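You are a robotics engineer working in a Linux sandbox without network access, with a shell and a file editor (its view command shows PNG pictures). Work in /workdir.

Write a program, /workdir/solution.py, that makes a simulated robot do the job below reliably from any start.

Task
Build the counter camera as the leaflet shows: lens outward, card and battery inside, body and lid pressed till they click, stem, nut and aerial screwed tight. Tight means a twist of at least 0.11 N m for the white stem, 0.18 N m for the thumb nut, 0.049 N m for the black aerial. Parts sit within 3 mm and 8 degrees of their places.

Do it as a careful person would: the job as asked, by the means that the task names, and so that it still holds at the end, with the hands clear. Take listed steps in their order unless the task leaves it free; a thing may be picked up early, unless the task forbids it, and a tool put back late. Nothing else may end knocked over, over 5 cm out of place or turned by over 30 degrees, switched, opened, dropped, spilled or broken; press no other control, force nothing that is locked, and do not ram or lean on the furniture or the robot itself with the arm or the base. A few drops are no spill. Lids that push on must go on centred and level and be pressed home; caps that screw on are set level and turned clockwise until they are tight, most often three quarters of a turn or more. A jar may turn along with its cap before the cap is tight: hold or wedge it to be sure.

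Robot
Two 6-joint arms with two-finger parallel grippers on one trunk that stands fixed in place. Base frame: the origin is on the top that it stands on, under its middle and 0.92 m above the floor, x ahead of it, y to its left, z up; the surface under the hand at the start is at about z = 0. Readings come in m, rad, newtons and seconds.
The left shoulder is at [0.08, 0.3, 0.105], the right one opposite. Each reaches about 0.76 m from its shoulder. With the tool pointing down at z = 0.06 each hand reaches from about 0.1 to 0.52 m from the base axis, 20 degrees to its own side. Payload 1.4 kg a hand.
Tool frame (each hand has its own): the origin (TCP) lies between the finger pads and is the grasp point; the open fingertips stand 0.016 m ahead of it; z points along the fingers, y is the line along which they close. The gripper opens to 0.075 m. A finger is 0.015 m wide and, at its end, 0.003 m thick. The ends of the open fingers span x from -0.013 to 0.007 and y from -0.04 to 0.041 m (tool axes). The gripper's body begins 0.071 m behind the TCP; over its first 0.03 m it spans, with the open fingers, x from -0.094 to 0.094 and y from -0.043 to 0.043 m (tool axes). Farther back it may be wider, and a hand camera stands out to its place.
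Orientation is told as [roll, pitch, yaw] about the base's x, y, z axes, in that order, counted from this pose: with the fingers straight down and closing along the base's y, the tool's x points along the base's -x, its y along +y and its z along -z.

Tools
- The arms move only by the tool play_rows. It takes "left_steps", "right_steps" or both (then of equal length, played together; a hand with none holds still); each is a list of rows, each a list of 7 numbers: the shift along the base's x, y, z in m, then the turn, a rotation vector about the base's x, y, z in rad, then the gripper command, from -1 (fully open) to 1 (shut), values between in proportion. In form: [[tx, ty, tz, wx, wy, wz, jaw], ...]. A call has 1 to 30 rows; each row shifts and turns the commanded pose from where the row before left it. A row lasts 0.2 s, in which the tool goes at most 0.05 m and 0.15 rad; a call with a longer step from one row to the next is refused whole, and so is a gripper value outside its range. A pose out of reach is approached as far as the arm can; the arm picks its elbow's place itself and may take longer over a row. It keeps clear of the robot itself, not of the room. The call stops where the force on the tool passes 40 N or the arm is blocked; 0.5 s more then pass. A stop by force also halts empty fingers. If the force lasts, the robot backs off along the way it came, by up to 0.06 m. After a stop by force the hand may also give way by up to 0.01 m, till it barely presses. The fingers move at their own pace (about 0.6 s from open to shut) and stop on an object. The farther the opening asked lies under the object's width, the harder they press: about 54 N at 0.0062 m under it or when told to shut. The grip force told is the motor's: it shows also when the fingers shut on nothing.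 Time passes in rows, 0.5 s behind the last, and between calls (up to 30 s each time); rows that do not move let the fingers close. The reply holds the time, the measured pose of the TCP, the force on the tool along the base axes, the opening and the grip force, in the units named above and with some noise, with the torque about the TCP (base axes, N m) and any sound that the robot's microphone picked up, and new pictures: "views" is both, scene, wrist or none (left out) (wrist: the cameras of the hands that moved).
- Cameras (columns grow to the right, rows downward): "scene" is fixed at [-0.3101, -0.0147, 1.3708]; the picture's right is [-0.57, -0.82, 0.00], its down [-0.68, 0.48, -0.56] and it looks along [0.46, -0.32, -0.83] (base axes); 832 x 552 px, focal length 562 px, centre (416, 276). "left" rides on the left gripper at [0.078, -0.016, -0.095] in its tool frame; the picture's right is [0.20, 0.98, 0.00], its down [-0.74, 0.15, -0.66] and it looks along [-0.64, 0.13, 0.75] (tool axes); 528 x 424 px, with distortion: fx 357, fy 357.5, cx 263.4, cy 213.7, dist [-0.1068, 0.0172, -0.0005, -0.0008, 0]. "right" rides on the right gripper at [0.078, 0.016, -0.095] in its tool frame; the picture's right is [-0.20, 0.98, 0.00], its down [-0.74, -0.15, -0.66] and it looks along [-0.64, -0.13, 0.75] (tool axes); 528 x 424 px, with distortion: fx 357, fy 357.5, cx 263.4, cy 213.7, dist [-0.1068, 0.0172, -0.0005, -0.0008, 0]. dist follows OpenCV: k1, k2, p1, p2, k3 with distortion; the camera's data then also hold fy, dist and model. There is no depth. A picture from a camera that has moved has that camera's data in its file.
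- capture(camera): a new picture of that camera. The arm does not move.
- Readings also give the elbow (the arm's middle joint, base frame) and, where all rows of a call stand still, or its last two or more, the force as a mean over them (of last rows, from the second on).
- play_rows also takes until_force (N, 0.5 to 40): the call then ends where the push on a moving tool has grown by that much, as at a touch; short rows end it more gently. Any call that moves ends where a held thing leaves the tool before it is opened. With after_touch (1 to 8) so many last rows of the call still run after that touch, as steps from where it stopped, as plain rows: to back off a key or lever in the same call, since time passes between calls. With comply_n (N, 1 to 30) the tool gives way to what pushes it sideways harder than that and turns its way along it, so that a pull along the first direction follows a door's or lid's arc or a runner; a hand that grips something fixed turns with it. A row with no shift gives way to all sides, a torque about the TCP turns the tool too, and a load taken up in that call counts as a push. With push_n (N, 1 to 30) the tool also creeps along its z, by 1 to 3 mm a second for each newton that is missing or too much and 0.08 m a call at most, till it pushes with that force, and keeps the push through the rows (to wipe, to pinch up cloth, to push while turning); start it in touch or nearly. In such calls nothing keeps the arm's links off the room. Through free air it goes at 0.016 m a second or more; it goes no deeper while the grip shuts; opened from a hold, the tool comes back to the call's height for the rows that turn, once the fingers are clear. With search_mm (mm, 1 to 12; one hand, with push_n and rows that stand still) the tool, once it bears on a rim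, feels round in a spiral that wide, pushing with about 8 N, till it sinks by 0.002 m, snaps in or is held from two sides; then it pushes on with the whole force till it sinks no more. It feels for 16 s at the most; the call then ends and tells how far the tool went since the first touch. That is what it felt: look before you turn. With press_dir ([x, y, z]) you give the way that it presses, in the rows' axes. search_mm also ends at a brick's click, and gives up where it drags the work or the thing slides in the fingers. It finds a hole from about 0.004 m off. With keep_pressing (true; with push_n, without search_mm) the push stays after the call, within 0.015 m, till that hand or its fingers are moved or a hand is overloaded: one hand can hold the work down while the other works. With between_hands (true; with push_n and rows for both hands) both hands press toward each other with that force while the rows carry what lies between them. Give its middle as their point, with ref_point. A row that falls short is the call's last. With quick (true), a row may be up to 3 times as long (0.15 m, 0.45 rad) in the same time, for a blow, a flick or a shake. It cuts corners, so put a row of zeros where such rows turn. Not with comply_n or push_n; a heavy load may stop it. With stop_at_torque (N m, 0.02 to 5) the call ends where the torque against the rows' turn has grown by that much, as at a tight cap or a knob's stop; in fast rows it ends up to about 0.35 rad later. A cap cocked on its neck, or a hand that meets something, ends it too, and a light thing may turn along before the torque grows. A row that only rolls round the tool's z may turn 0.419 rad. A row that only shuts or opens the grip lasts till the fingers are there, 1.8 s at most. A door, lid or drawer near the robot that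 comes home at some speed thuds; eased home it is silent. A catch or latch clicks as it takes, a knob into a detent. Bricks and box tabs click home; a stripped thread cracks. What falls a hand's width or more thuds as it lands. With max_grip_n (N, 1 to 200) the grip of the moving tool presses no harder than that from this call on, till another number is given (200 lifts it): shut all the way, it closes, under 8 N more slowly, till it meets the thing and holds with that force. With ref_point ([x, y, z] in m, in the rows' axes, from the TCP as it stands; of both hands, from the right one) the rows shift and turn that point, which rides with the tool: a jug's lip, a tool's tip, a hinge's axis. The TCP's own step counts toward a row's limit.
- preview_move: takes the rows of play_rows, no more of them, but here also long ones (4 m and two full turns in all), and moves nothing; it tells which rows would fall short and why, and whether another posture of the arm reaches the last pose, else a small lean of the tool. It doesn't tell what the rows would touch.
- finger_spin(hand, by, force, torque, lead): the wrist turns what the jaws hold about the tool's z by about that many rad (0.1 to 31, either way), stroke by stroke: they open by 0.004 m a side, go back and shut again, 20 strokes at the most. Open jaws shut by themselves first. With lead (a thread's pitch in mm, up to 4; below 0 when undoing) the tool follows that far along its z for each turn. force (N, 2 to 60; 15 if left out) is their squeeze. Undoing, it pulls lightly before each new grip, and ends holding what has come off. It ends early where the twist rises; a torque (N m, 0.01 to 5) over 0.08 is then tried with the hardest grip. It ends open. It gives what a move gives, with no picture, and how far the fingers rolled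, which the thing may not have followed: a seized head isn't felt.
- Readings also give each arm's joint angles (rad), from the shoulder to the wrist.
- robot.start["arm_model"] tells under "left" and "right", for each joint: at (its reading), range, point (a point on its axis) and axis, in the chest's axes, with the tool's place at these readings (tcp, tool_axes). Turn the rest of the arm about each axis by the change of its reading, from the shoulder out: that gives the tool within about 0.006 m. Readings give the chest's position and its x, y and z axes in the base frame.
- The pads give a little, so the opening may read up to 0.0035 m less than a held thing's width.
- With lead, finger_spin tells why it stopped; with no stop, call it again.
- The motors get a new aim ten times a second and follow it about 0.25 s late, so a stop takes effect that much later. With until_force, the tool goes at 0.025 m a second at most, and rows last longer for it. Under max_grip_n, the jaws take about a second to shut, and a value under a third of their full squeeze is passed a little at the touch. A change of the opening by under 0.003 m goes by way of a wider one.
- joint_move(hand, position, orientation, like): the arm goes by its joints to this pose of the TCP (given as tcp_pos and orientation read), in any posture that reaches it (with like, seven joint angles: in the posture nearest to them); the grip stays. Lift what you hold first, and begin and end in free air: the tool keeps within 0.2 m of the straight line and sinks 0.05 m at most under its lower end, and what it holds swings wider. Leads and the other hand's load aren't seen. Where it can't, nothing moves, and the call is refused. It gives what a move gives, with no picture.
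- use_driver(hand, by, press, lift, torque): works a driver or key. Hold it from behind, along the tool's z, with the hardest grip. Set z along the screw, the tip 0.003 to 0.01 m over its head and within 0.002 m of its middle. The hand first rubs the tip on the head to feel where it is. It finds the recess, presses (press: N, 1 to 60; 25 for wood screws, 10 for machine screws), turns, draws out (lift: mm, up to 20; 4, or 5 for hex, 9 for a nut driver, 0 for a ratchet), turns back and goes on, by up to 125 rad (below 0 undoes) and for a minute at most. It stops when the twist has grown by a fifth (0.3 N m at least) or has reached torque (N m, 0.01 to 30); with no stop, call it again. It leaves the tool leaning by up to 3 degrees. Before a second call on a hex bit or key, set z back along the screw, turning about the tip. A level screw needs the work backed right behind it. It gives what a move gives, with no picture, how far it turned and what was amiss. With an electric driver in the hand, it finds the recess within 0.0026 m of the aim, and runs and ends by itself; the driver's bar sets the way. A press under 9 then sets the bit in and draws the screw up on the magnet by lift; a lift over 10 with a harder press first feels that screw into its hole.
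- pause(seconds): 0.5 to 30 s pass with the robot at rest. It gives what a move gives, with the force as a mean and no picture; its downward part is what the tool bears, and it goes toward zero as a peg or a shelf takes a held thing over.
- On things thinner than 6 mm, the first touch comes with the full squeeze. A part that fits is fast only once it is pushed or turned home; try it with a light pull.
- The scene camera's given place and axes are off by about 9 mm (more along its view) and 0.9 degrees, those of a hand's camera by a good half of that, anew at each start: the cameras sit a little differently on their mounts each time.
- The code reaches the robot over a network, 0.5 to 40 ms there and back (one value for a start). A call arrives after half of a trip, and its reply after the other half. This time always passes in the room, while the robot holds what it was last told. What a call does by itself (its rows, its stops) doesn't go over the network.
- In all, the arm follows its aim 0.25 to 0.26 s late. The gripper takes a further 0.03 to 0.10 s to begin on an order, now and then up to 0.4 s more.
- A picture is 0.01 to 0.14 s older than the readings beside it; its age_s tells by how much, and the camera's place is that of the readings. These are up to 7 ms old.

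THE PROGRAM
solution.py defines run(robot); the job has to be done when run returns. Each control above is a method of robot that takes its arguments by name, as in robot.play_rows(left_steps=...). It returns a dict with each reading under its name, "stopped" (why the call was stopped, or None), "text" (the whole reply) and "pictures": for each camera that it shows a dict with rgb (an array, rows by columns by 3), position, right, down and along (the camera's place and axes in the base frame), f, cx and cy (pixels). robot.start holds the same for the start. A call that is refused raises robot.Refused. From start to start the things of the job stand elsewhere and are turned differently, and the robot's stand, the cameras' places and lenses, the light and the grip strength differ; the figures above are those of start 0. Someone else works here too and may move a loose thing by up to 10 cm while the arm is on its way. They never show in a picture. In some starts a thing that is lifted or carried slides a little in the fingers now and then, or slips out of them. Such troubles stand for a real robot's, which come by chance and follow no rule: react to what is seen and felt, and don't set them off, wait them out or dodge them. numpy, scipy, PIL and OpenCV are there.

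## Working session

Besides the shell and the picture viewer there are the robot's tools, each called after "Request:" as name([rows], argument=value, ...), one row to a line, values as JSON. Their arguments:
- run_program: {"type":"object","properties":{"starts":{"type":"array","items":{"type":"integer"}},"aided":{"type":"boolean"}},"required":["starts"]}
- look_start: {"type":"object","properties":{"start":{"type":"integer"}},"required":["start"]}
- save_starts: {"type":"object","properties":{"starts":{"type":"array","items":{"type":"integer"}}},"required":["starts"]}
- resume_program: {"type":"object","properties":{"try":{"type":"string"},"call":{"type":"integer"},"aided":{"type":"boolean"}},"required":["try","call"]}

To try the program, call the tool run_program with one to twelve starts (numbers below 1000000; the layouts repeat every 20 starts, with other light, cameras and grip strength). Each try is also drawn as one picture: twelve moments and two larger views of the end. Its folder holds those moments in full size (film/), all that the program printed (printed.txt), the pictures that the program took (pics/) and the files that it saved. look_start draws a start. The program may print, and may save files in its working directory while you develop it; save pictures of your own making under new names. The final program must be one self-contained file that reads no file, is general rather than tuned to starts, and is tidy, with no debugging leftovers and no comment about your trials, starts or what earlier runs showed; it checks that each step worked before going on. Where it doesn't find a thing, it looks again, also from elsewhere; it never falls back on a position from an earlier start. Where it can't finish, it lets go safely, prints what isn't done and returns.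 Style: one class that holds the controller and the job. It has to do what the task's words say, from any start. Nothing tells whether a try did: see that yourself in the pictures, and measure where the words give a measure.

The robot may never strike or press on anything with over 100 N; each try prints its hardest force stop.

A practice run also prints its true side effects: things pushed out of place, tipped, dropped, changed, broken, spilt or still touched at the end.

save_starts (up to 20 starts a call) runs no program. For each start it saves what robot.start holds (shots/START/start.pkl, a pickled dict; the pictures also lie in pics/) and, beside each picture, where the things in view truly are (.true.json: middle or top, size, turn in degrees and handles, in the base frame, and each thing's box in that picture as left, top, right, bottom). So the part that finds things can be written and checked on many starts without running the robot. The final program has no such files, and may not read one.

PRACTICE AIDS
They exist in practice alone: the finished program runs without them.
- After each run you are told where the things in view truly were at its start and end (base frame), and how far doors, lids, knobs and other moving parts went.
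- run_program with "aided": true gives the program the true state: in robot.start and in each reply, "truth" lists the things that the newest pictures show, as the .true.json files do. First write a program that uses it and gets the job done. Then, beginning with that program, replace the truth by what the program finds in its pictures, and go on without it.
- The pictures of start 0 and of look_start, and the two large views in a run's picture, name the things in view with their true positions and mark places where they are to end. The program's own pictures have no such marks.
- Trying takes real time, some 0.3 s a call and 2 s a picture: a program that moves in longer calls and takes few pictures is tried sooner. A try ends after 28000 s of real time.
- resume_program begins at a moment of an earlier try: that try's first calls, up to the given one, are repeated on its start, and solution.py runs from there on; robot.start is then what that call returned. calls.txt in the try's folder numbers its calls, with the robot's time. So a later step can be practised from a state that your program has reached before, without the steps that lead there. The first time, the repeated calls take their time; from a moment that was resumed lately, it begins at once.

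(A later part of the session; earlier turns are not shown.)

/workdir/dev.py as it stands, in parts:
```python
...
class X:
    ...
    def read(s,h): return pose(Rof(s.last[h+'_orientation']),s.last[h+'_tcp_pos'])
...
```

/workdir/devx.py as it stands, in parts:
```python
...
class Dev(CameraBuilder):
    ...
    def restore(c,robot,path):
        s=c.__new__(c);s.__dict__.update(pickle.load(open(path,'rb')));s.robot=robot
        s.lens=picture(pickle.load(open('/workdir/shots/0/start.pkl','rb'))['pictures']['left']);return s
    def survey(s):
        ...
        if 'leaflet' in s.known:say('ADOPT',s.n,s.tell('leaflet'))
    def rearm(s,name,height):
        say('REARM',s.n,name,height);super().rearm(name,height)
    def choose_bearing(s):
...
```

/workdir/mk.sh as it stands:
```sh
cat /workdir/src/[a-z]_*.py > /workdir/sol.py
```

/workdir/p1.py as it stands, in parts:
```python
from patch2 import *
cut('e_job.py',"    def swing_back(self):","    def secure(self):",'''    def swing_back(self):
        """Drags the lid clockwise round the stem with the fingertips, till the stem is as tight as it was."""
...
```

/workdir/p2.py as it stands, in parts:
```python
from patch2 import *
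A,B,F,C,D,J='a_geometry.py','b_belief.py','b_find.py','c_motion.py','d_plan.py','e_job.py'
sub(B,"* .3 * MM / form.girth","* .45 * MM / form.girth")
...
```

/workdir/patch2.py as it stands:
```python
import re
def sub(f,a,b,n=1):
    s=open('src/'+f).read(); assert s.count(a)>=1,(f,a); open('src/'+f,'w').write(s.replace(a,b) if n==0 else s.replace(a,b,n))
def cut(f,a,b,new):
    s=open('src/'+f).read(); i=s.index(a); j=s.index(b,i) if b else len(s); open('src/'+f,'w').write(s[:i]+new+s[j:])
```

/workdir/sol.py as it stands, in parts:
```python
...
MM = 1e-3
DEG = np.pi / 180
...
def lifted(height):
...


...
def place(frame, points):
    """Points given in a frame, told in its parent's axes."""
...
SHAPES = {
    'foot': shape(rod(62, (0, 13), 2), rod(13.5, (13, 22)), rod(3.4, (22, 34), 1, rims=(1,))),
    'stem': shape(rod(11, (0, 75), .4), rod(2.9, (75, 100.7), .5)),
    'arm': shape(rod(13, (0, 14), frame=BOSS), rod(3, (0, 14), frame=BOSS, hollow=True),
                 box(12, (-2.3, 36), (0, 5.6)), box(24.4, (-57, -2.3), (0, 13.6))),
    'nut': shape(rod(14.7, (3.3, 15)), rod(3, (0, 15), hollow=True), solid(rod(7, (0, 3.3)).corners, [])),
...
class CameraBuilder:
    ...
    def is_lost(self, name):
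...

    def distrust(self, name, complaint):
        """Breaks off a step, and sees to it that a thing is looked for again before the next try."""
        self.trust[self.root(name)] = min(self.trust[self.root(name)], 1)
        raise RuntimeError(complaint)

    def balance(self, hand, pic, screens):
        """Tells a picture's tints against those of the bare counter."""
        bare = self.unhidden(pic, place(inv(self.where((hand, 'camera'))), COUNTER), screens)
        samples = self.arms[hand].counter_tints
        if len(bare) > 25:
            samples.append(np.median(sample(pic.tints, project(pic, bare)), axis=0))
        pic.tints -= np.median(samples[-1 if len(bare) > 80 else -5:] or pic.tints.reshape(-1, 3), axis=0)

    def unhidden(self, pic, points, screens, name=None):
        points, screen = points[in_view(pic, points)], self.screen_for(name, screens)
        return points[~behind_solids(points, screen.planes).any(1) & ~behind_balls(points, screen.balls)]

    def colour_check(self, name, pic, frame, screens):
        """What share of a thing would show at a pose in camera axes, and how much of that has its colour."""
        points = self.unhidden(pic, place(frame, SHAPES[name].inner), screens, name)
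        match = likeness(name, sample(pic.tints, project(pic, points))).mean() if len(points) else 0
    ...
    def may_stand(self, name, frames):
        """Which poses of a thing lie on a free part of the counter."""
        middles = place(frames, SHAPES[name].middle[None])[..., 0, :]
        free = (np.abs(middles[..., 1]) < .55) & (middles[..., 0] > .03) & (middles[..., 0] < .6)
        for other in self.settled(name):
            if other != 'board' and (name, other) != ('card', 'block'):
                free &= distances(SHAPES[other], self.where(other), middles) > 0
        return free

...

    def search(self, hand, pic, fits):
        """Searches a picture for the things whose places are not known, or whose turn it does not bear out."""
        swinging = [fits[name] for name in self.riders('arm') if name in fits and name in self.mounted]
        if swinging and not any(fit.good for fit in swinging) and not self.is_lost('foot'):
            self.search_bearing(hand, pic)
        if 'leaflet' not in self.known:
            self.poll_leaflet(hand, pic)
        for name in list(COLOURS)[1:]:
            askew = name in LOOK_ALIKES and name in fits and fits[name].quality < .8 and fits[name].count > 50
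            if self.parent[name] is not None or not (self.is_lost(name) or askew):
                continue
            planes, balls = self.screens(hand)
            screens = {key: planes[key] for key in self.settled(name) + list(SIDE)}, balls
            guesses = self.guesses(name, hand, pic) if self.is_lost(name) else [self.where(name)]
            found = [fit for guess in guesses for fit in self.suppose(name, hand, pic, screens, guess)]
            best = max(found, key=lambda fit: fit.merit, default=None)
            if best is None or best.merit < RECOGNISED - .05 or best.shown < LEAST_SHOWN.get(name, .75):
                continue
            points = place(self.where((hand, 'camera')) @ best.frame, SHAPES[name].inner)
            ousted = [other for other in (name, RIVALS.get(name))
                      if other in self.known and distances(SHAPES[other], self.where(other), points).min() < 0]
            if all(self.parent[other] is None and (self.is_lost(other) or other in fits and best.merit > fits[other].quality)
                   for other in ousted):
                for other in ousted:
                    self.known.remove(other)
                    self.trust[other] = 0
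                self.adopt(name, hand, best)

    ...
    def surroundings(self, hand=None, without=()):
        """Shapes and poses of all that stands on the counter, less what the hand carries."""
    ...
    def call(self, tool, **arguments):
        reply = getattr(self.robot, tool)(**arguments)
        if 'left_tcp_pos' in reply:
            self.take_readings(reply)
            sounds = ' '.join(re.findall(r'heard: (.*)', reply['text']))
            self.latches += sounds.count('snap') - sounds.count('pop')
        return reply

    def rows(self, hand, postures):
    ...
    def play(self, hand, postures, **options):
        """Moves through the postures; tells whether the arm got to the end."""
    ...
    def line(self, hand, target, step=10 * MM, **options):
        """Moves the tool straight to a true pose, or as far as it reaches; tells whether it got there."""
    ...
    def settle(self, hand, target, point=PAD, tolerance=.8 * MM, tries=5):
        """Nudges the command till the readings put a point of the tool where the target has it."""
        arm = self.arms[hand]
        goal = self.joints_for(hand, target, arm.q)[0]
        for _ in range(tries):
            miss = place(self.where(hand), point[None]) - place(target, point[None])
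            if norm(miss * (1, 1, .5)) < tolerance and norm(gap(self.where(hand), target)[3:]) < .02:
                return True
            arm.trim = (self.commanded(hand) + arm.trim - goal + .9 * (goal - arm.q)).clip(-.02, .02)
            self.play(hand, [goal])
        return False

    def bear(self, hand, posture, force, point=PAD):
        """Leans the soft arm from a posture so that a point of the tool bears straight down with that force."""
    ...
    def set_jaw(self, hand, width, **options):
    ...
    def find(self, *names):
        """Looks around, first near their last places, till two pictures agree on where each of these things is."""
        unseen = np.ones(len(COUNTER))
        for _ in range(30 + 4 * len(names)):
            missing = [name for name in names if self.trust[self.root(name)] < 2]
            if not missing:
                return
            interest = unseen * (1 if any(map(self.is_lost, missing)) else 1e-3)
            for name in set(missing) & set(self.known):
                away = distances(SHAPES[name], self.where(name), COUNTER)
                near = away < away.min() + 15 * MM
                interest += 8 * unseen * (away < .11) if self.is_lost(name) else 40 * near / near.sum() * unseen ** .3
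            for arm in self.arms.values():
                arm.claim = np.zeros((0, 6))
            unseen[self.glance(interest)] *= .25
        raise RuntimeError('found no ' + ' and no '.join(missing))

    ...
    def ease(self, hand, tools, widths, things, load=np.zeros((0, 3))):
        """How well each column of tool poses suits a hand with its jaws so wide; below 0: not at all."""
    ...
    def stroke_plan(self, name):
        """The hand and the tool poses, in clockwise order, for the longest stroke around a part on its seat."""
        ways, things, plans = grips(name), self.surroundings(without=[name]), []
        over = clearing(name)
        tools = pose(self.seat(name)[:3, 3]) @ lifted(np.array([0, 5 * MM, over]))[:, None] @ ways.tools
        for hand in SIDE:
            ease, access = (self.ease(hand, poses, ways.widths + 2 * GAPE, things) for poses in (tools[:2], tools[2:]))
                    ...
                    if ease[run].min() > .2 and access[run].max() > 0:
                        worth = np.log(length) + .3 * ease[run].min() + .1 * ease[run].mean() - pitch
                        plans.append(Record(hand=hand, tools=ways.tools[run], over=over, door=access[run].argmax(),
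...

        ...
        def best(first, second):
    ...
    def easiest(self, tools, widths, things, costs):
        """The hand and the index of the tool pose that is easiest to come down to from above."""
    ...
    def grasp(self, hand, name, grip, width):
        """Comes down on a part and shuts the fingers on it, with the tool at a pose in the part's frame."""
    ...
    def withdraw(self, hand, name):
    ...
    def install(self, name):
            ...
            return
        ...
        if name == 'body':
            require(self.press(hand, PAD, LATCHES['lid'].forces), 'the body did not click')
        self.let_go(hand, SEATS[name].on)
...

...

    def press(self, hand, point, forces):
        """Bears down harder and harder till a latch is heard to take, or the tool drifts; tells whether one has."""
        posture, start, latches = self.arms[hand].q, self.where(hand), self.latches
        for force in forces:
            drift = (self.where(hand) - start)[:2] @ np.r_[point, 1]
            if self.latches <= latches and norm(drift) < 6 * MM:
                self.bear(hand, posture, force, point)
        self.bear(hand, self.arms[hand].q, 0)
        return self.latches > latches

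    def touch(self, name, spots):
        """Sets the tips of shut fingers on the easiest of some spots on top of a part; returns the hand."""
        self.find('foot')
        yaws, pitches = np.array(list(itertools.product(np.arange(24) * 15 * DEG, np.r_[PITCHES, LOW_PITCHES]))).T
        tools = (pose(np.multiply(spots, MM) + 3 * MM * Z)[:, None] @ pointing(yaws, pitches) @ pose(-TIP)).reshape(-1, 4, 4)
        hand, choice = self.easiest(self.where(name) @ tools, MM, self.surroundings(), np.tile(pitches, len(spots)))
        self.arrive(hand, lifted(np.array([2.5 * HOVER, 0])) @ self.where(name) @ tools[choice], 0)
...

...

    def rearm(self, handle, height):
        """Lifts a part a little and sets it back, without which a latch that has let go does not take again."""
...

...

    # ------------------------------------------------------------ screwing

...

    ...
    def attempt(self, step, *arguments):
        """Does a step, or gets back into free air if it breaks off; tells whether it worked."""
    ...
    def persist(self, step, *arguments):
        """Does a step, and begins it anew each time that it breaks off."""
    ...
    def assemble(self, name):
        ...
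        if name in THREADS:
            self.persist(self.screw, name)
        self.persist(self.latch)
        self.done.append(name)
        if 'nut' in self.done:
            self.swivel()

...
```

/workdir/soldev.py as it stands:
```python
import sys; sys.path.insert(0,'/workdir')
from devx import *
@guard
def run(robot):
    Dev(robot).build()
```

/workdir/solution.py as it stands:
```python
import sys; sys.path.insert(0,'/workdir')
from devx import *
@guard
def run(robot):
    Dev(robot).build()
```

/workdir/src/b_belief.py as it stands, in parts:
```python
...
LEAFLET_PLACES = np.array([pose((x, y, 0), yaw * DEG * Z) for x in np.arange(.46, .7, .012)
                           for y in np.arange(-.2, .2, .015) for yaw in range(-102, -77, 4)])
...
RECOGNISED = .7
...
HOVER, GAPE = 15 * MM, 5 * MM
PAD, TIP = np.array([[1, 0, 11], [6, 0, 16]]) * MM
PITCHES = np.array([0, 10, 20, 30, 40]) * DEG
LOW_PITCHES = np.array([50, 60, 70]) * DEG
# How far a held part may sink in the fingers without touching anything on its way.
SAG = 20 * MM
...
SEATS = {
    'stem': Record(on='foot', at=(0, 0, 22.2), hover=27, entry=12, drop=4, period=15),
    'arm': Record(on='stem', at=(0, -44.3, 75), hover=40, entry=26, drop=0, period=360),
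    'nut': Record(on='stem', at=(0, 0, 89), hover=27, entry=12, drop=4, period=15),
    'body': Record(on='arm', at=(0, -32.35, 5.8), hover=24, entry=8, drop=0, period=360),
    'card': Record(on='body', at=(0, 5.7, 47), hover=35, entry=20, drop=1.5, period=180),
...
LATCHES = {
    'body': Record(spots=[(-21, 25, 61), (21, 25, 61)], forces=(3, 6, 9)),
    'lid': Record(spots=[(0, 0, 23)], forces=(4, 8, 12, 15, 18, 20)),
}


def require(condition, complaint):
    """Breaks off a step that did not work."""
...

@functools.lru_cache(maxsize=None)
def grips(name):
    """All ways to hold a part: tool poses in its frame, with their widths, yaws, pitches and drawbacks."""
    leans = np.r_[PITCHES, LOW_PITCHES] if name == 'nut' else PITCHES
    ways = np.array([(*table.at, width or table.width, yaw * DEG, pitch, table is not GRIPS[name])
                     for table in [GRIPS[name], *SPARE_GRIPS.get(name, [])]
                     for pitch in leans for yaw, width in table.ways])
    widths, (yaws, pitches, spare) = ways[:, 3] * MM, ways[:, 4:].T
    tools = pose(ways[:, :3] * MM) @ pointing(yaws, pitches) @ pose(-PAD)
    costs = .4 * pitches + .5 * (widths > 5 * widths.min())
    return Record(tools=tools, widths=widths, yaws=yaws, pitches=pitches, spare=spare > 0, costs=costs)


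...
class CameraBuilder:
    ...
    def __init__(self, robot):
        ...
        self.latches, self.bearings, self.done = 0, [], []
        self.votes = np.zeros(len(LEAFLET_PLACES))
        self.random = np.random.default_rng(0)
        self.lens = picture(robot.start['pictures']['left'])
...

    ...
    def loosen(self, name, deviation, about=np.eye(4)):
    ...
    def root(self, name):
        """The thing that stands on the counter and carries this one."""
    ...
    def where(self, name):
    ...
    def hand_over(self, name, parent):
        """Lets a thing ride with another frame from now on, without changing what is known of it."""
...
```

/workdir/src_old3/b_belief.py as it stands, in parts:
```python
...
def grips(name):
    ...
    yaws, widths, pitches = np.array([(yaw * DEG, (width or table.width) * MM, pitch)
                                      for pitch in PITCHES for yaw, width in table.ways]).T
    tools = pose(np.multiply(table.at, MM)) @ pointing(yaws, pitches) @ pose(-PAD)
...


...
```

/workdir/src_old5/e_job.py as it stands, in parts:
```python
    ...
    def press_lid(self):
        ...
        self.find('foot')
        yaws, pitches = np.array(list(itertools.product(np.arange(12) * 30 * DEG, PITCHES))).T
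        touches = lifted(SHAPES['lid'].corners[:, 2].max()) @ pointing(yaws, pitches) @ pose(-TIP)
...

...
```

```bash
cd /workdir && rm -rf src_old6 && cp -r src src_old6 && cp sol.py sol_old6.py && python3 - <<'E'
from patch2 import *
# B pitches
sub('b_belief.py',"""PITCHES = np.array([0, 10, 20, 30, 40]) * DEG
LOW_PITCHES = np.array([50, 60, 70]) * DEG
""","""PITCHES = np.array([-30, -15, 0, 10, 20, 30, 40, 50, 60, 70]) * DEG
""")
sub('b_belief.py',"""    leans = np.r_[PITCHES, LOW_PITCHES] if name == 'nut' else PITCHES
""","")
sub('b_belief.py',"for pitch in leans for yaw","for pitch in PITCHES for yaw")
sub('b_belief.py',"costs = .4 * pitches + .5","costs = .4 * awkwardness(pitches) + .5")
sub('b_belief.py',"""@functools.lru_cache(maxsize=None)
def grips(name):""","""def awkwardness(pitches):
    \"\"\"How much a tool's lean hinders it; one that leans far, or away from its camera, is a last resort.\"\"\"
    return np.abs(pitches) + (np.abs(pitches - 20 * DEG) > 25 * DEG)


@functools.lru_cache(maxsize=None)
def grips(name):""")
sub('d_plan.py',".1 * ease[run].mean() - pitch",".1 * ease[run].mean() - awkwardness(pitch)")
sub('e_job.py',"np.r_[PITCHES, LOW_PITCHES]))).T","PITCHES))).T")
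sub('e_job.py',"""        hand, choice = self.easiest(self.where(name) @ tools, MM, self.surroundings(), np.tile(pitches, len(spots)))""",
"""        costs = np.tile(awkwardness(pitches), len(spots))
        hand, choice = self.easiest(self.where(name) @ tools, MM, self.surroundings(), costs)""")
# A latches
sub('c_motion.py',"""            sounds = ' '.join(re.findall(r'heard: (.*)', reply['text']))
            self.latches += sounds.count('snap') - sounds.count('pop')
        return reply
""","""            self.listen(reply['text'])
        return reply

    def listen(self, text):
        \"\"\"Counts the latches that are heard to take and to let go; that of the lid is the stronger one.\"\"\"
        for sound in re.findall('snap|pop', ' '.join(re.findall('heard: (.*)', text))):
            count = self.latches + (1 if sound == 'snap' else -1)
            self.latches = max(min(count, self.latches_due()), int('lid' in self.done))

    def latches_due(self):
        return sum(self.parent[name] is not None for name in LATCHES)
""")
cut('e_job.py',"    def press(self, hand, point, forces):","    def touch(self",'''    def press(self, hand, point, forces):
        """Bears down harder and harder till the latches are heard to have taken, or the tool drifts."""
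        posture, start = self.arms[hand].q, self.where(hand)
        for force in forces:
            self.bear(hand, posture, force, point)
            drift = (self.where(hand) - start)[:2] @ np.r_[point, 1]
            if self.latches >= self.latches_due() or norm(drift) > 6 * MM:
                break
        self.bear(hand, self.arms[hand].q, 0)

''')
sub('e_job.py',"require(self.press(hand, PAD, LATCHES['lid'].forces), 'the body did not click')","self.press(hand, PAD, SEATING_FORCES)")
sub('b_belief.py',"""    'lid': Record(spots=[(0, 0, 23)], forces=(4, 8, 12, 15, 18, 20)),
}
""","""    'lid': Record(spots=[(0, 0, 23)], forces=(4, 8, 12, 15, 18, 20)),
}
SEATING_FORCES = (4, 8, 12, 15)
""")
cut('e_job.py',"    def rearm(self","    # ------------------------------------------------------------ screwing",'''    def tug(self, handle):
        """Pulls lightly at a part and sets it back: either the latches hold it, or they are freed to take anew."""
        self.find('foot')
        ways, things = grips(handle), self.surroundings(without=[handle])
        hand, choice = self.easiest(self.where(handle) @ ways.tools, ways.widths + 2 * GAPE, things, ways.costs)
        self.grasp(hand, handle, ways.tools[choice], ways.widths[choice])
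        self.arms[hand].trim = np.zeros(6)
        start, rise = self.where(hand), 0
        for pull in np.arange(4, 19, 2) * MM:
            if rise < 4.5 * MM:
                self.line(hand, lifted(pull) @ start)
                rise = self.where(hand)[2, 3] - start[2, 3]
        if rise < 2 * MM:
            self.latches = max(self.latches, 1 + (handle == 'lid' or 'lid' in self.done))
        self.line(hand, start, 3 * MM)
        self.press(hand, PAD, SEATING_FORCES[:1 if handle == 'aerial' else 3])
        self.set_jaw(hand, ways.widths[choice] + 2 * GAPE)
        self.withdraw(hand, handle)

    def reseat(self, name):
        """Takes a part off its seat, on which it may have come to lie askew, and puts it in again."""
        self.hand_over(name, None)
        self.loosen(name, (4, 4, 4, 80, 80, 80))
        self.trust[name] = 1
        self.mounted.remove(name)
        self.persist(self.install, name)

    def unlatched(self):
        return self.latches < sum(name in self.mounted for name in LATCHES)

    def latch(self):
        """Sees to it that the body and the lid, as far as they are on, have clicked and not come loose since."""
        newest = 'lid' if 'lid' in self.mounted and 'lid' not in self.done else 'body'
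        taps = [(self.tap, name) for name in dict.fromkeys([newest, *LATCHES])]
        for remedy, name in (*taps, (self.tug, newest), *taps, (self.tug, 'aerial'), *taps, (self.reseat, newest), *taps):
            if self.unlatched() and name in self.mounted:
                self.attempt(remedy, name)
        require(not self.unlatched(), 'a latch did not take')

''')
sub('e_job.py',"""            self.persist(self.screw, name)
        self.persist(self.latch)
""","""            self.persist(self.screw, name)
        if name == 'aerial':
            self.attempt(self.tap, 'body')
        self.persist(self.latch)
""")
# C rivalry and phantoms
sub('b_find.py',"""            if all(self.parent[other] is None and (self.is_lost(other) or other in fits and best.merit > fits[other].quality)
                   for other in ousted):
""","""            if all(self.gives_way(other, name, fits, best.merit) for other in ousted):
""")
sub('b_find.py',"""    def search(self, hand, pic, fits):""",'''    def gives_way(self, old, new, fits, merit):
        """Whether a new fit ousts what was believed at its place; a lid fits a piece of the arm, but not the reverse."""
        rival = RECOGNISED if (old, new) == ('lid', 'arm') else fits[old].quality if old in fits else np.inf
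        return self.parent[old] is None and (self.is_lost(old) or merit > rival)

    def search(self, hand, pic, fits):''')
cut('b_find.py',"    def distrust(self","    def balance(self",'''    def distrust(self, name, complaint):
        """Breaks off a step, and sees to it that a thing is looked for again before the next try."""
        name = self.root(name)
        self.trust[name] = min(self.trust[name], 1)
        if name in SEATS and name in self.known:
            middle = place(self.where(name), SHAPES[name].middle[None])[0]
            self.doubted[name].append(middle)
            if self.is_phantom(name, middle):
                self.forget(name)
        raise RuntimeError(complaint)

    def is_phantom(self, name, middles):
        """At which places a thing has time and again not been met, so that something there only looks like it."""
        return (norm(middles[..., None, :] - np.reshape(self.doubted[name], (-1, 3)), axis=-1) < 40 * MM).sum(-1) > 2

    def forget(self, name):
        self.known.remove(name)
        self.trust[name] = 0

''')
sub('b_find.py',"""                for other in ousted:
                    self.known.remove(other)
                    self.trust[other] = 0
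""","""                for other in ousted:
                    self.forget(other)
""")
sub('b_find.py',"""(middles[..., 0] < .6)
""","""(middles[..., 0] < .6)
        free &= ~self.is_phantom(name, middles)
""")
sub('b_belief.py',"""        self.votes = np.zeros(len(LEAFLET_PLACES))
""","""        self.votes, self.doubted = np.zeros(len(LEAFLET_PLACES)), {name: [] for name in SHAPES}
""")
sub('c_motion.py',"""        for _ in range(30 + 4 * len(names)):
            missing = [name for name in names if self.trust[self.root(name)] < 2]
            if not missing:
                return
""","""        for count in range(30 + 4 * len(names)):
            missing = [name for name in names if self.trust[self.root(name)] < 2]
            if not missing:
                return
            for name in missing * (count == 24):
                self.doubted[name] = []
""")
# D
sub('c_motion.py',"""            self.play(hand, [goal])
        return False
""","""            self.play(hand, [goal])
        arm.tied &= np.abs(arm.trim).max() < .02
        return False
""")
E
sed -i "s/def rearm(s,name,height):/def tug(s,name):/; s/say('REARM',s.n,name,height);super().rearm(name,height)/say('TUG',s.n,name,s.latches);super().tug(name);say('TUGGED',s.n,s.latches)/" devx.py
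sed -i "s/s.lens=picture(pickle.load(open('\/workdir\/shots\/0\/start.pkl','rb'))\['pictures'\]\['left'\]);return s/s.lens=picture(pickle.load(open('\/workdir\/shots\/0\/start.pkl','rb'))['pictures']['left']);s.__dict__.setdefault('doubted',{k:[] for k in SHAPES});return s/" devx.py
sh mk.sh; cat fake.py | head -60
```

```text
"""kinematic stand-in for the robot, to shake out errors before a real try"""
import sys,os,pickle,json
from devx import *
class Fake:
    class Refused(Exception):pass
    def __init__(s,n):
        s.start=pickle.load(open(f'/workdir/shots/{n}/start.pkl','rb'));s.st=dict(s.start);s.st['stopped']=None;s.st['text']='';s.m=CameraBuilder(s);T={}
        for c in['scene','left','right']:
            for t in json.load(open(f'/workdir/shots/{n}/pics/000_{c}.true.json'))['things']:T.setdefault(t['name'],t)
        def walk(o):
            if isinstance(o,dict):
                if 'name' in o:yield o
                else:
                    for v in o.values():yield from walk(v)
            elif isinstance(o,(list,tuple)):
                for v in o:yield from walk(v)
        f=f'/workdir/runs/005_start{n}/log.pkl'
        if os.path.exists(f):T={**{o['name']:o for o in walk(pickle.load(open(f,'rb')))},**T}
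        s.T={NAMES[k]:v for k,v in T.items() if k in NAMES}
    def play_rows(s,**k):
        s.st=dict(s.st);s.m.reply=s.st;s.st['stopped']='torque' if 'stop_at_torque' in k else None
        for h in SIDE:
            if h+'_steps' not in k:continue
            T=s.m.read_pose(h);q=np.array(s.st[h+'_joint angles'])[JOINTS];assert 0<len(k[h+'_steps'])<=30
            for r in k[h+'_steps']:
                assert norm(r[:3])<=.05 and norm(r[3:6])<=.15 and abs(r[6])<=1,r
                p=T[:3,3]+r[:3];T=pose(turn=r[3:6])@T;T[:3,3]=p;q,ok=s.m.ideal_joints(h,T,q);lo,hi=s.m.arms[h].limits
                if not ok or (q<lo).any() or (q>hi).any():say('FAKE limit',q*1e3)
            s.st[h+'_tcp_pos']=T[:3,3];s.st[h+'_orientation']=Rotation.from_matrix((T@FINGERS_DOWN)[:3,:3]).as_euler('xyz');s.st[h+'_joint angles']=np.insert(q,2,0);s.st[h+'_width']=max((1-r[6])*OPEN/2,s.held.get(h,0));s.st['t']+=.5+.2*len(k[h+'_steps'])
        return s.st
    held={}
    def capture(s,camera):return dict(pictures={camera:dict(s.start['pictures'][camera],rgb=s.start['pictures'][camera]['rgb']*0)},text='')
    def __getattr__(s,n):return lambda **k:s.st
class Blind(Dev):
    def look(s,*hands,searching=False):
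        for h in hands*searching:
            back=inv(s.where((h,'camera')));new=[]
            for k,o in s.robot.T.items():
                p=place(back,np.array([o['centre']]) if k!='leaflet' else place(tpose(o)@yawed(0),np.array([[-.2,-.09,0]])))
                if s.trust[k]<2 and in_view(s.lens,p,30)[0] and norm(p)<.42:
                    s.believe(k,None,tpose(o),(1,1,.3,2,2,5));s.trust[k]+=1;new.append(k)
            say('glance',h,new)
        return dict.fromkeys(s.known,True)
    def grasp(s,h,name,g,w):
        s.robot.held[h]=w-.001;super().grasp(h,name,g,w)
    def rearm(s,name,n):
        super().rearm(name,n);s.robot.held.clear()
    def secure(s):
        if not hasattr(s,'k'):s.k=1;s.bearings[0]-=.2;s.latches-=1
        super().secure()
    def let_go(s,h,*a):
        s.robot.held[h]=0;super().let_go(h,*a)
    def stroke(s,name,plan,q):
        s.robot.held[plan.hand]=GRIPS[name].width*MM;super().stroke(name,plan,q);s.robot.held[plan.hand]=0;s.value[name][2,3]=SEATS[name].at[2]*MM;return True
    def press(s,h,p,n):
        super().press(h,p,n);s.latches+=1 if len(n)>3 else .25;return True
if __name__=='__main__':
    d='/tmp/fk%s'%sys.argv[1];os.makedirs(d,exist_ok=True);os.chdir(d);open('log.txt','w');Blind(Fake(int(sys.argv[1]))).build()
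```

```bash
cd /workdir && python3 - <<'E'
from patch2 import *
cut('e_job.py',"    def reseat(self","    # ------------------------------------------------------------ screwing",'''    def unlatched(self):
        return self.latches < sum(name in self.mounted for name in LATCHES)

    def latch(self):
        """Sees to it that the body and the lid, as far as the job has got, have clicked and not come loose since."""
        due = [name for name in list(SEATS)[:len(self.done) + 1] if name in LATCHES]
        for name in due:
            self.persist(self.install, name)
        suspect = 'lid' if 'lid' in due and 'lid' not in self.done else 'body'
        taps = [(self.tap, name) for name in dict.fromkeys([suspect, *due])]
        for remedy, name in (*taps, (self.tug, suspect), *taps, (self.tug, 'aerial'), *taps):
            if self.unlatched() and name in self.mounted:
                self.attempt(remedy, name)
        if self.unlatched():
            self.unmount(suspect)
            raise RuntimeError(f'the {suspect} did not latch')

    def unmount(self, name):
        """Takes a part to lie loose and askew on its seat, so that it is lifted off and put in again."""
        self.hand_over(name, None)
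        self.loosen(name, (4, 4, 4, 80, 80, 80))
        self.trust[name] = 1
        self.mounted.remove(name)

''')
s=open('fake.py').read()
s=s.replace("def rearm(s,name,n):\n        super().rearm(name,n)","def tug(s,name):\n        super().tug(name)").replace("s.latches+=1 if len(n)>3 else .25;return True","s.latches=min(s.latches+(1 if len(n)>3 else .25),s.latches_due())")
open('fake.py','w').write(s)
E
sh mk.sh; export OMP_NUM_THREADS=1; (time python3 fake.py 0) 2>&1 | tail -12 & (time python3 fake.py 12) 2>&1 | tail -12; wait; grep -h "PICK\|TAP\|TUG\|PRINT\|bearing\|snapshot" /tmp/fk0/log.txt | cut -c1-100
```

```text
The camera is built.

real	0m55.101s
user	0m52.576s
sys	0m1.613s
The camera is built.

real	0m58.751s
user	0m56.149s
sys	0m1.701s
=== snapshot stem call 16 t31 cpu6
PICK 16 left stem yaw 30 pitch 20
=== snapshot arm call 47 t93 cpu10
bearing -120
PICK 47 left arm yaw 90 pitch 20
=== snapshot nut call 61 t114 cpu23
PICK 61 left nut yaw 120 pitch 20
=== snapshot body call 93 t172 cpu29
PICK 93 left body yaw 90 pitch 40
=== snapshot card call 110 t198 cpu32
PICK 110 right card yaw 180 pitch 30
=== snapshot battery call 126 t226 cpu34
PICK 126 left battery yaw 270 pitch 50
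=== snapshot lid call 142 t257 cpu41
PICK 142 left lid yaw 90 pitch 30
TAP 156 lid
=== snapshot aerial call 164 t294 cpu45
PICK 164 left aerial yaw 0 pitch 40
TAP 195 body
=== snapshot secure call 203 t363 cpu51
TAP 203 body
TAP 209 lid
PRINT Setback: the stem had come loose
=== snapshot back230 call 230 t399 cpu53
=== snapshot secure call 231 t400 cpu53
PRINT The camera is built.
```

```bash
cd /workdir && cp soldev.py solution.py
```

```text
(no output)
```

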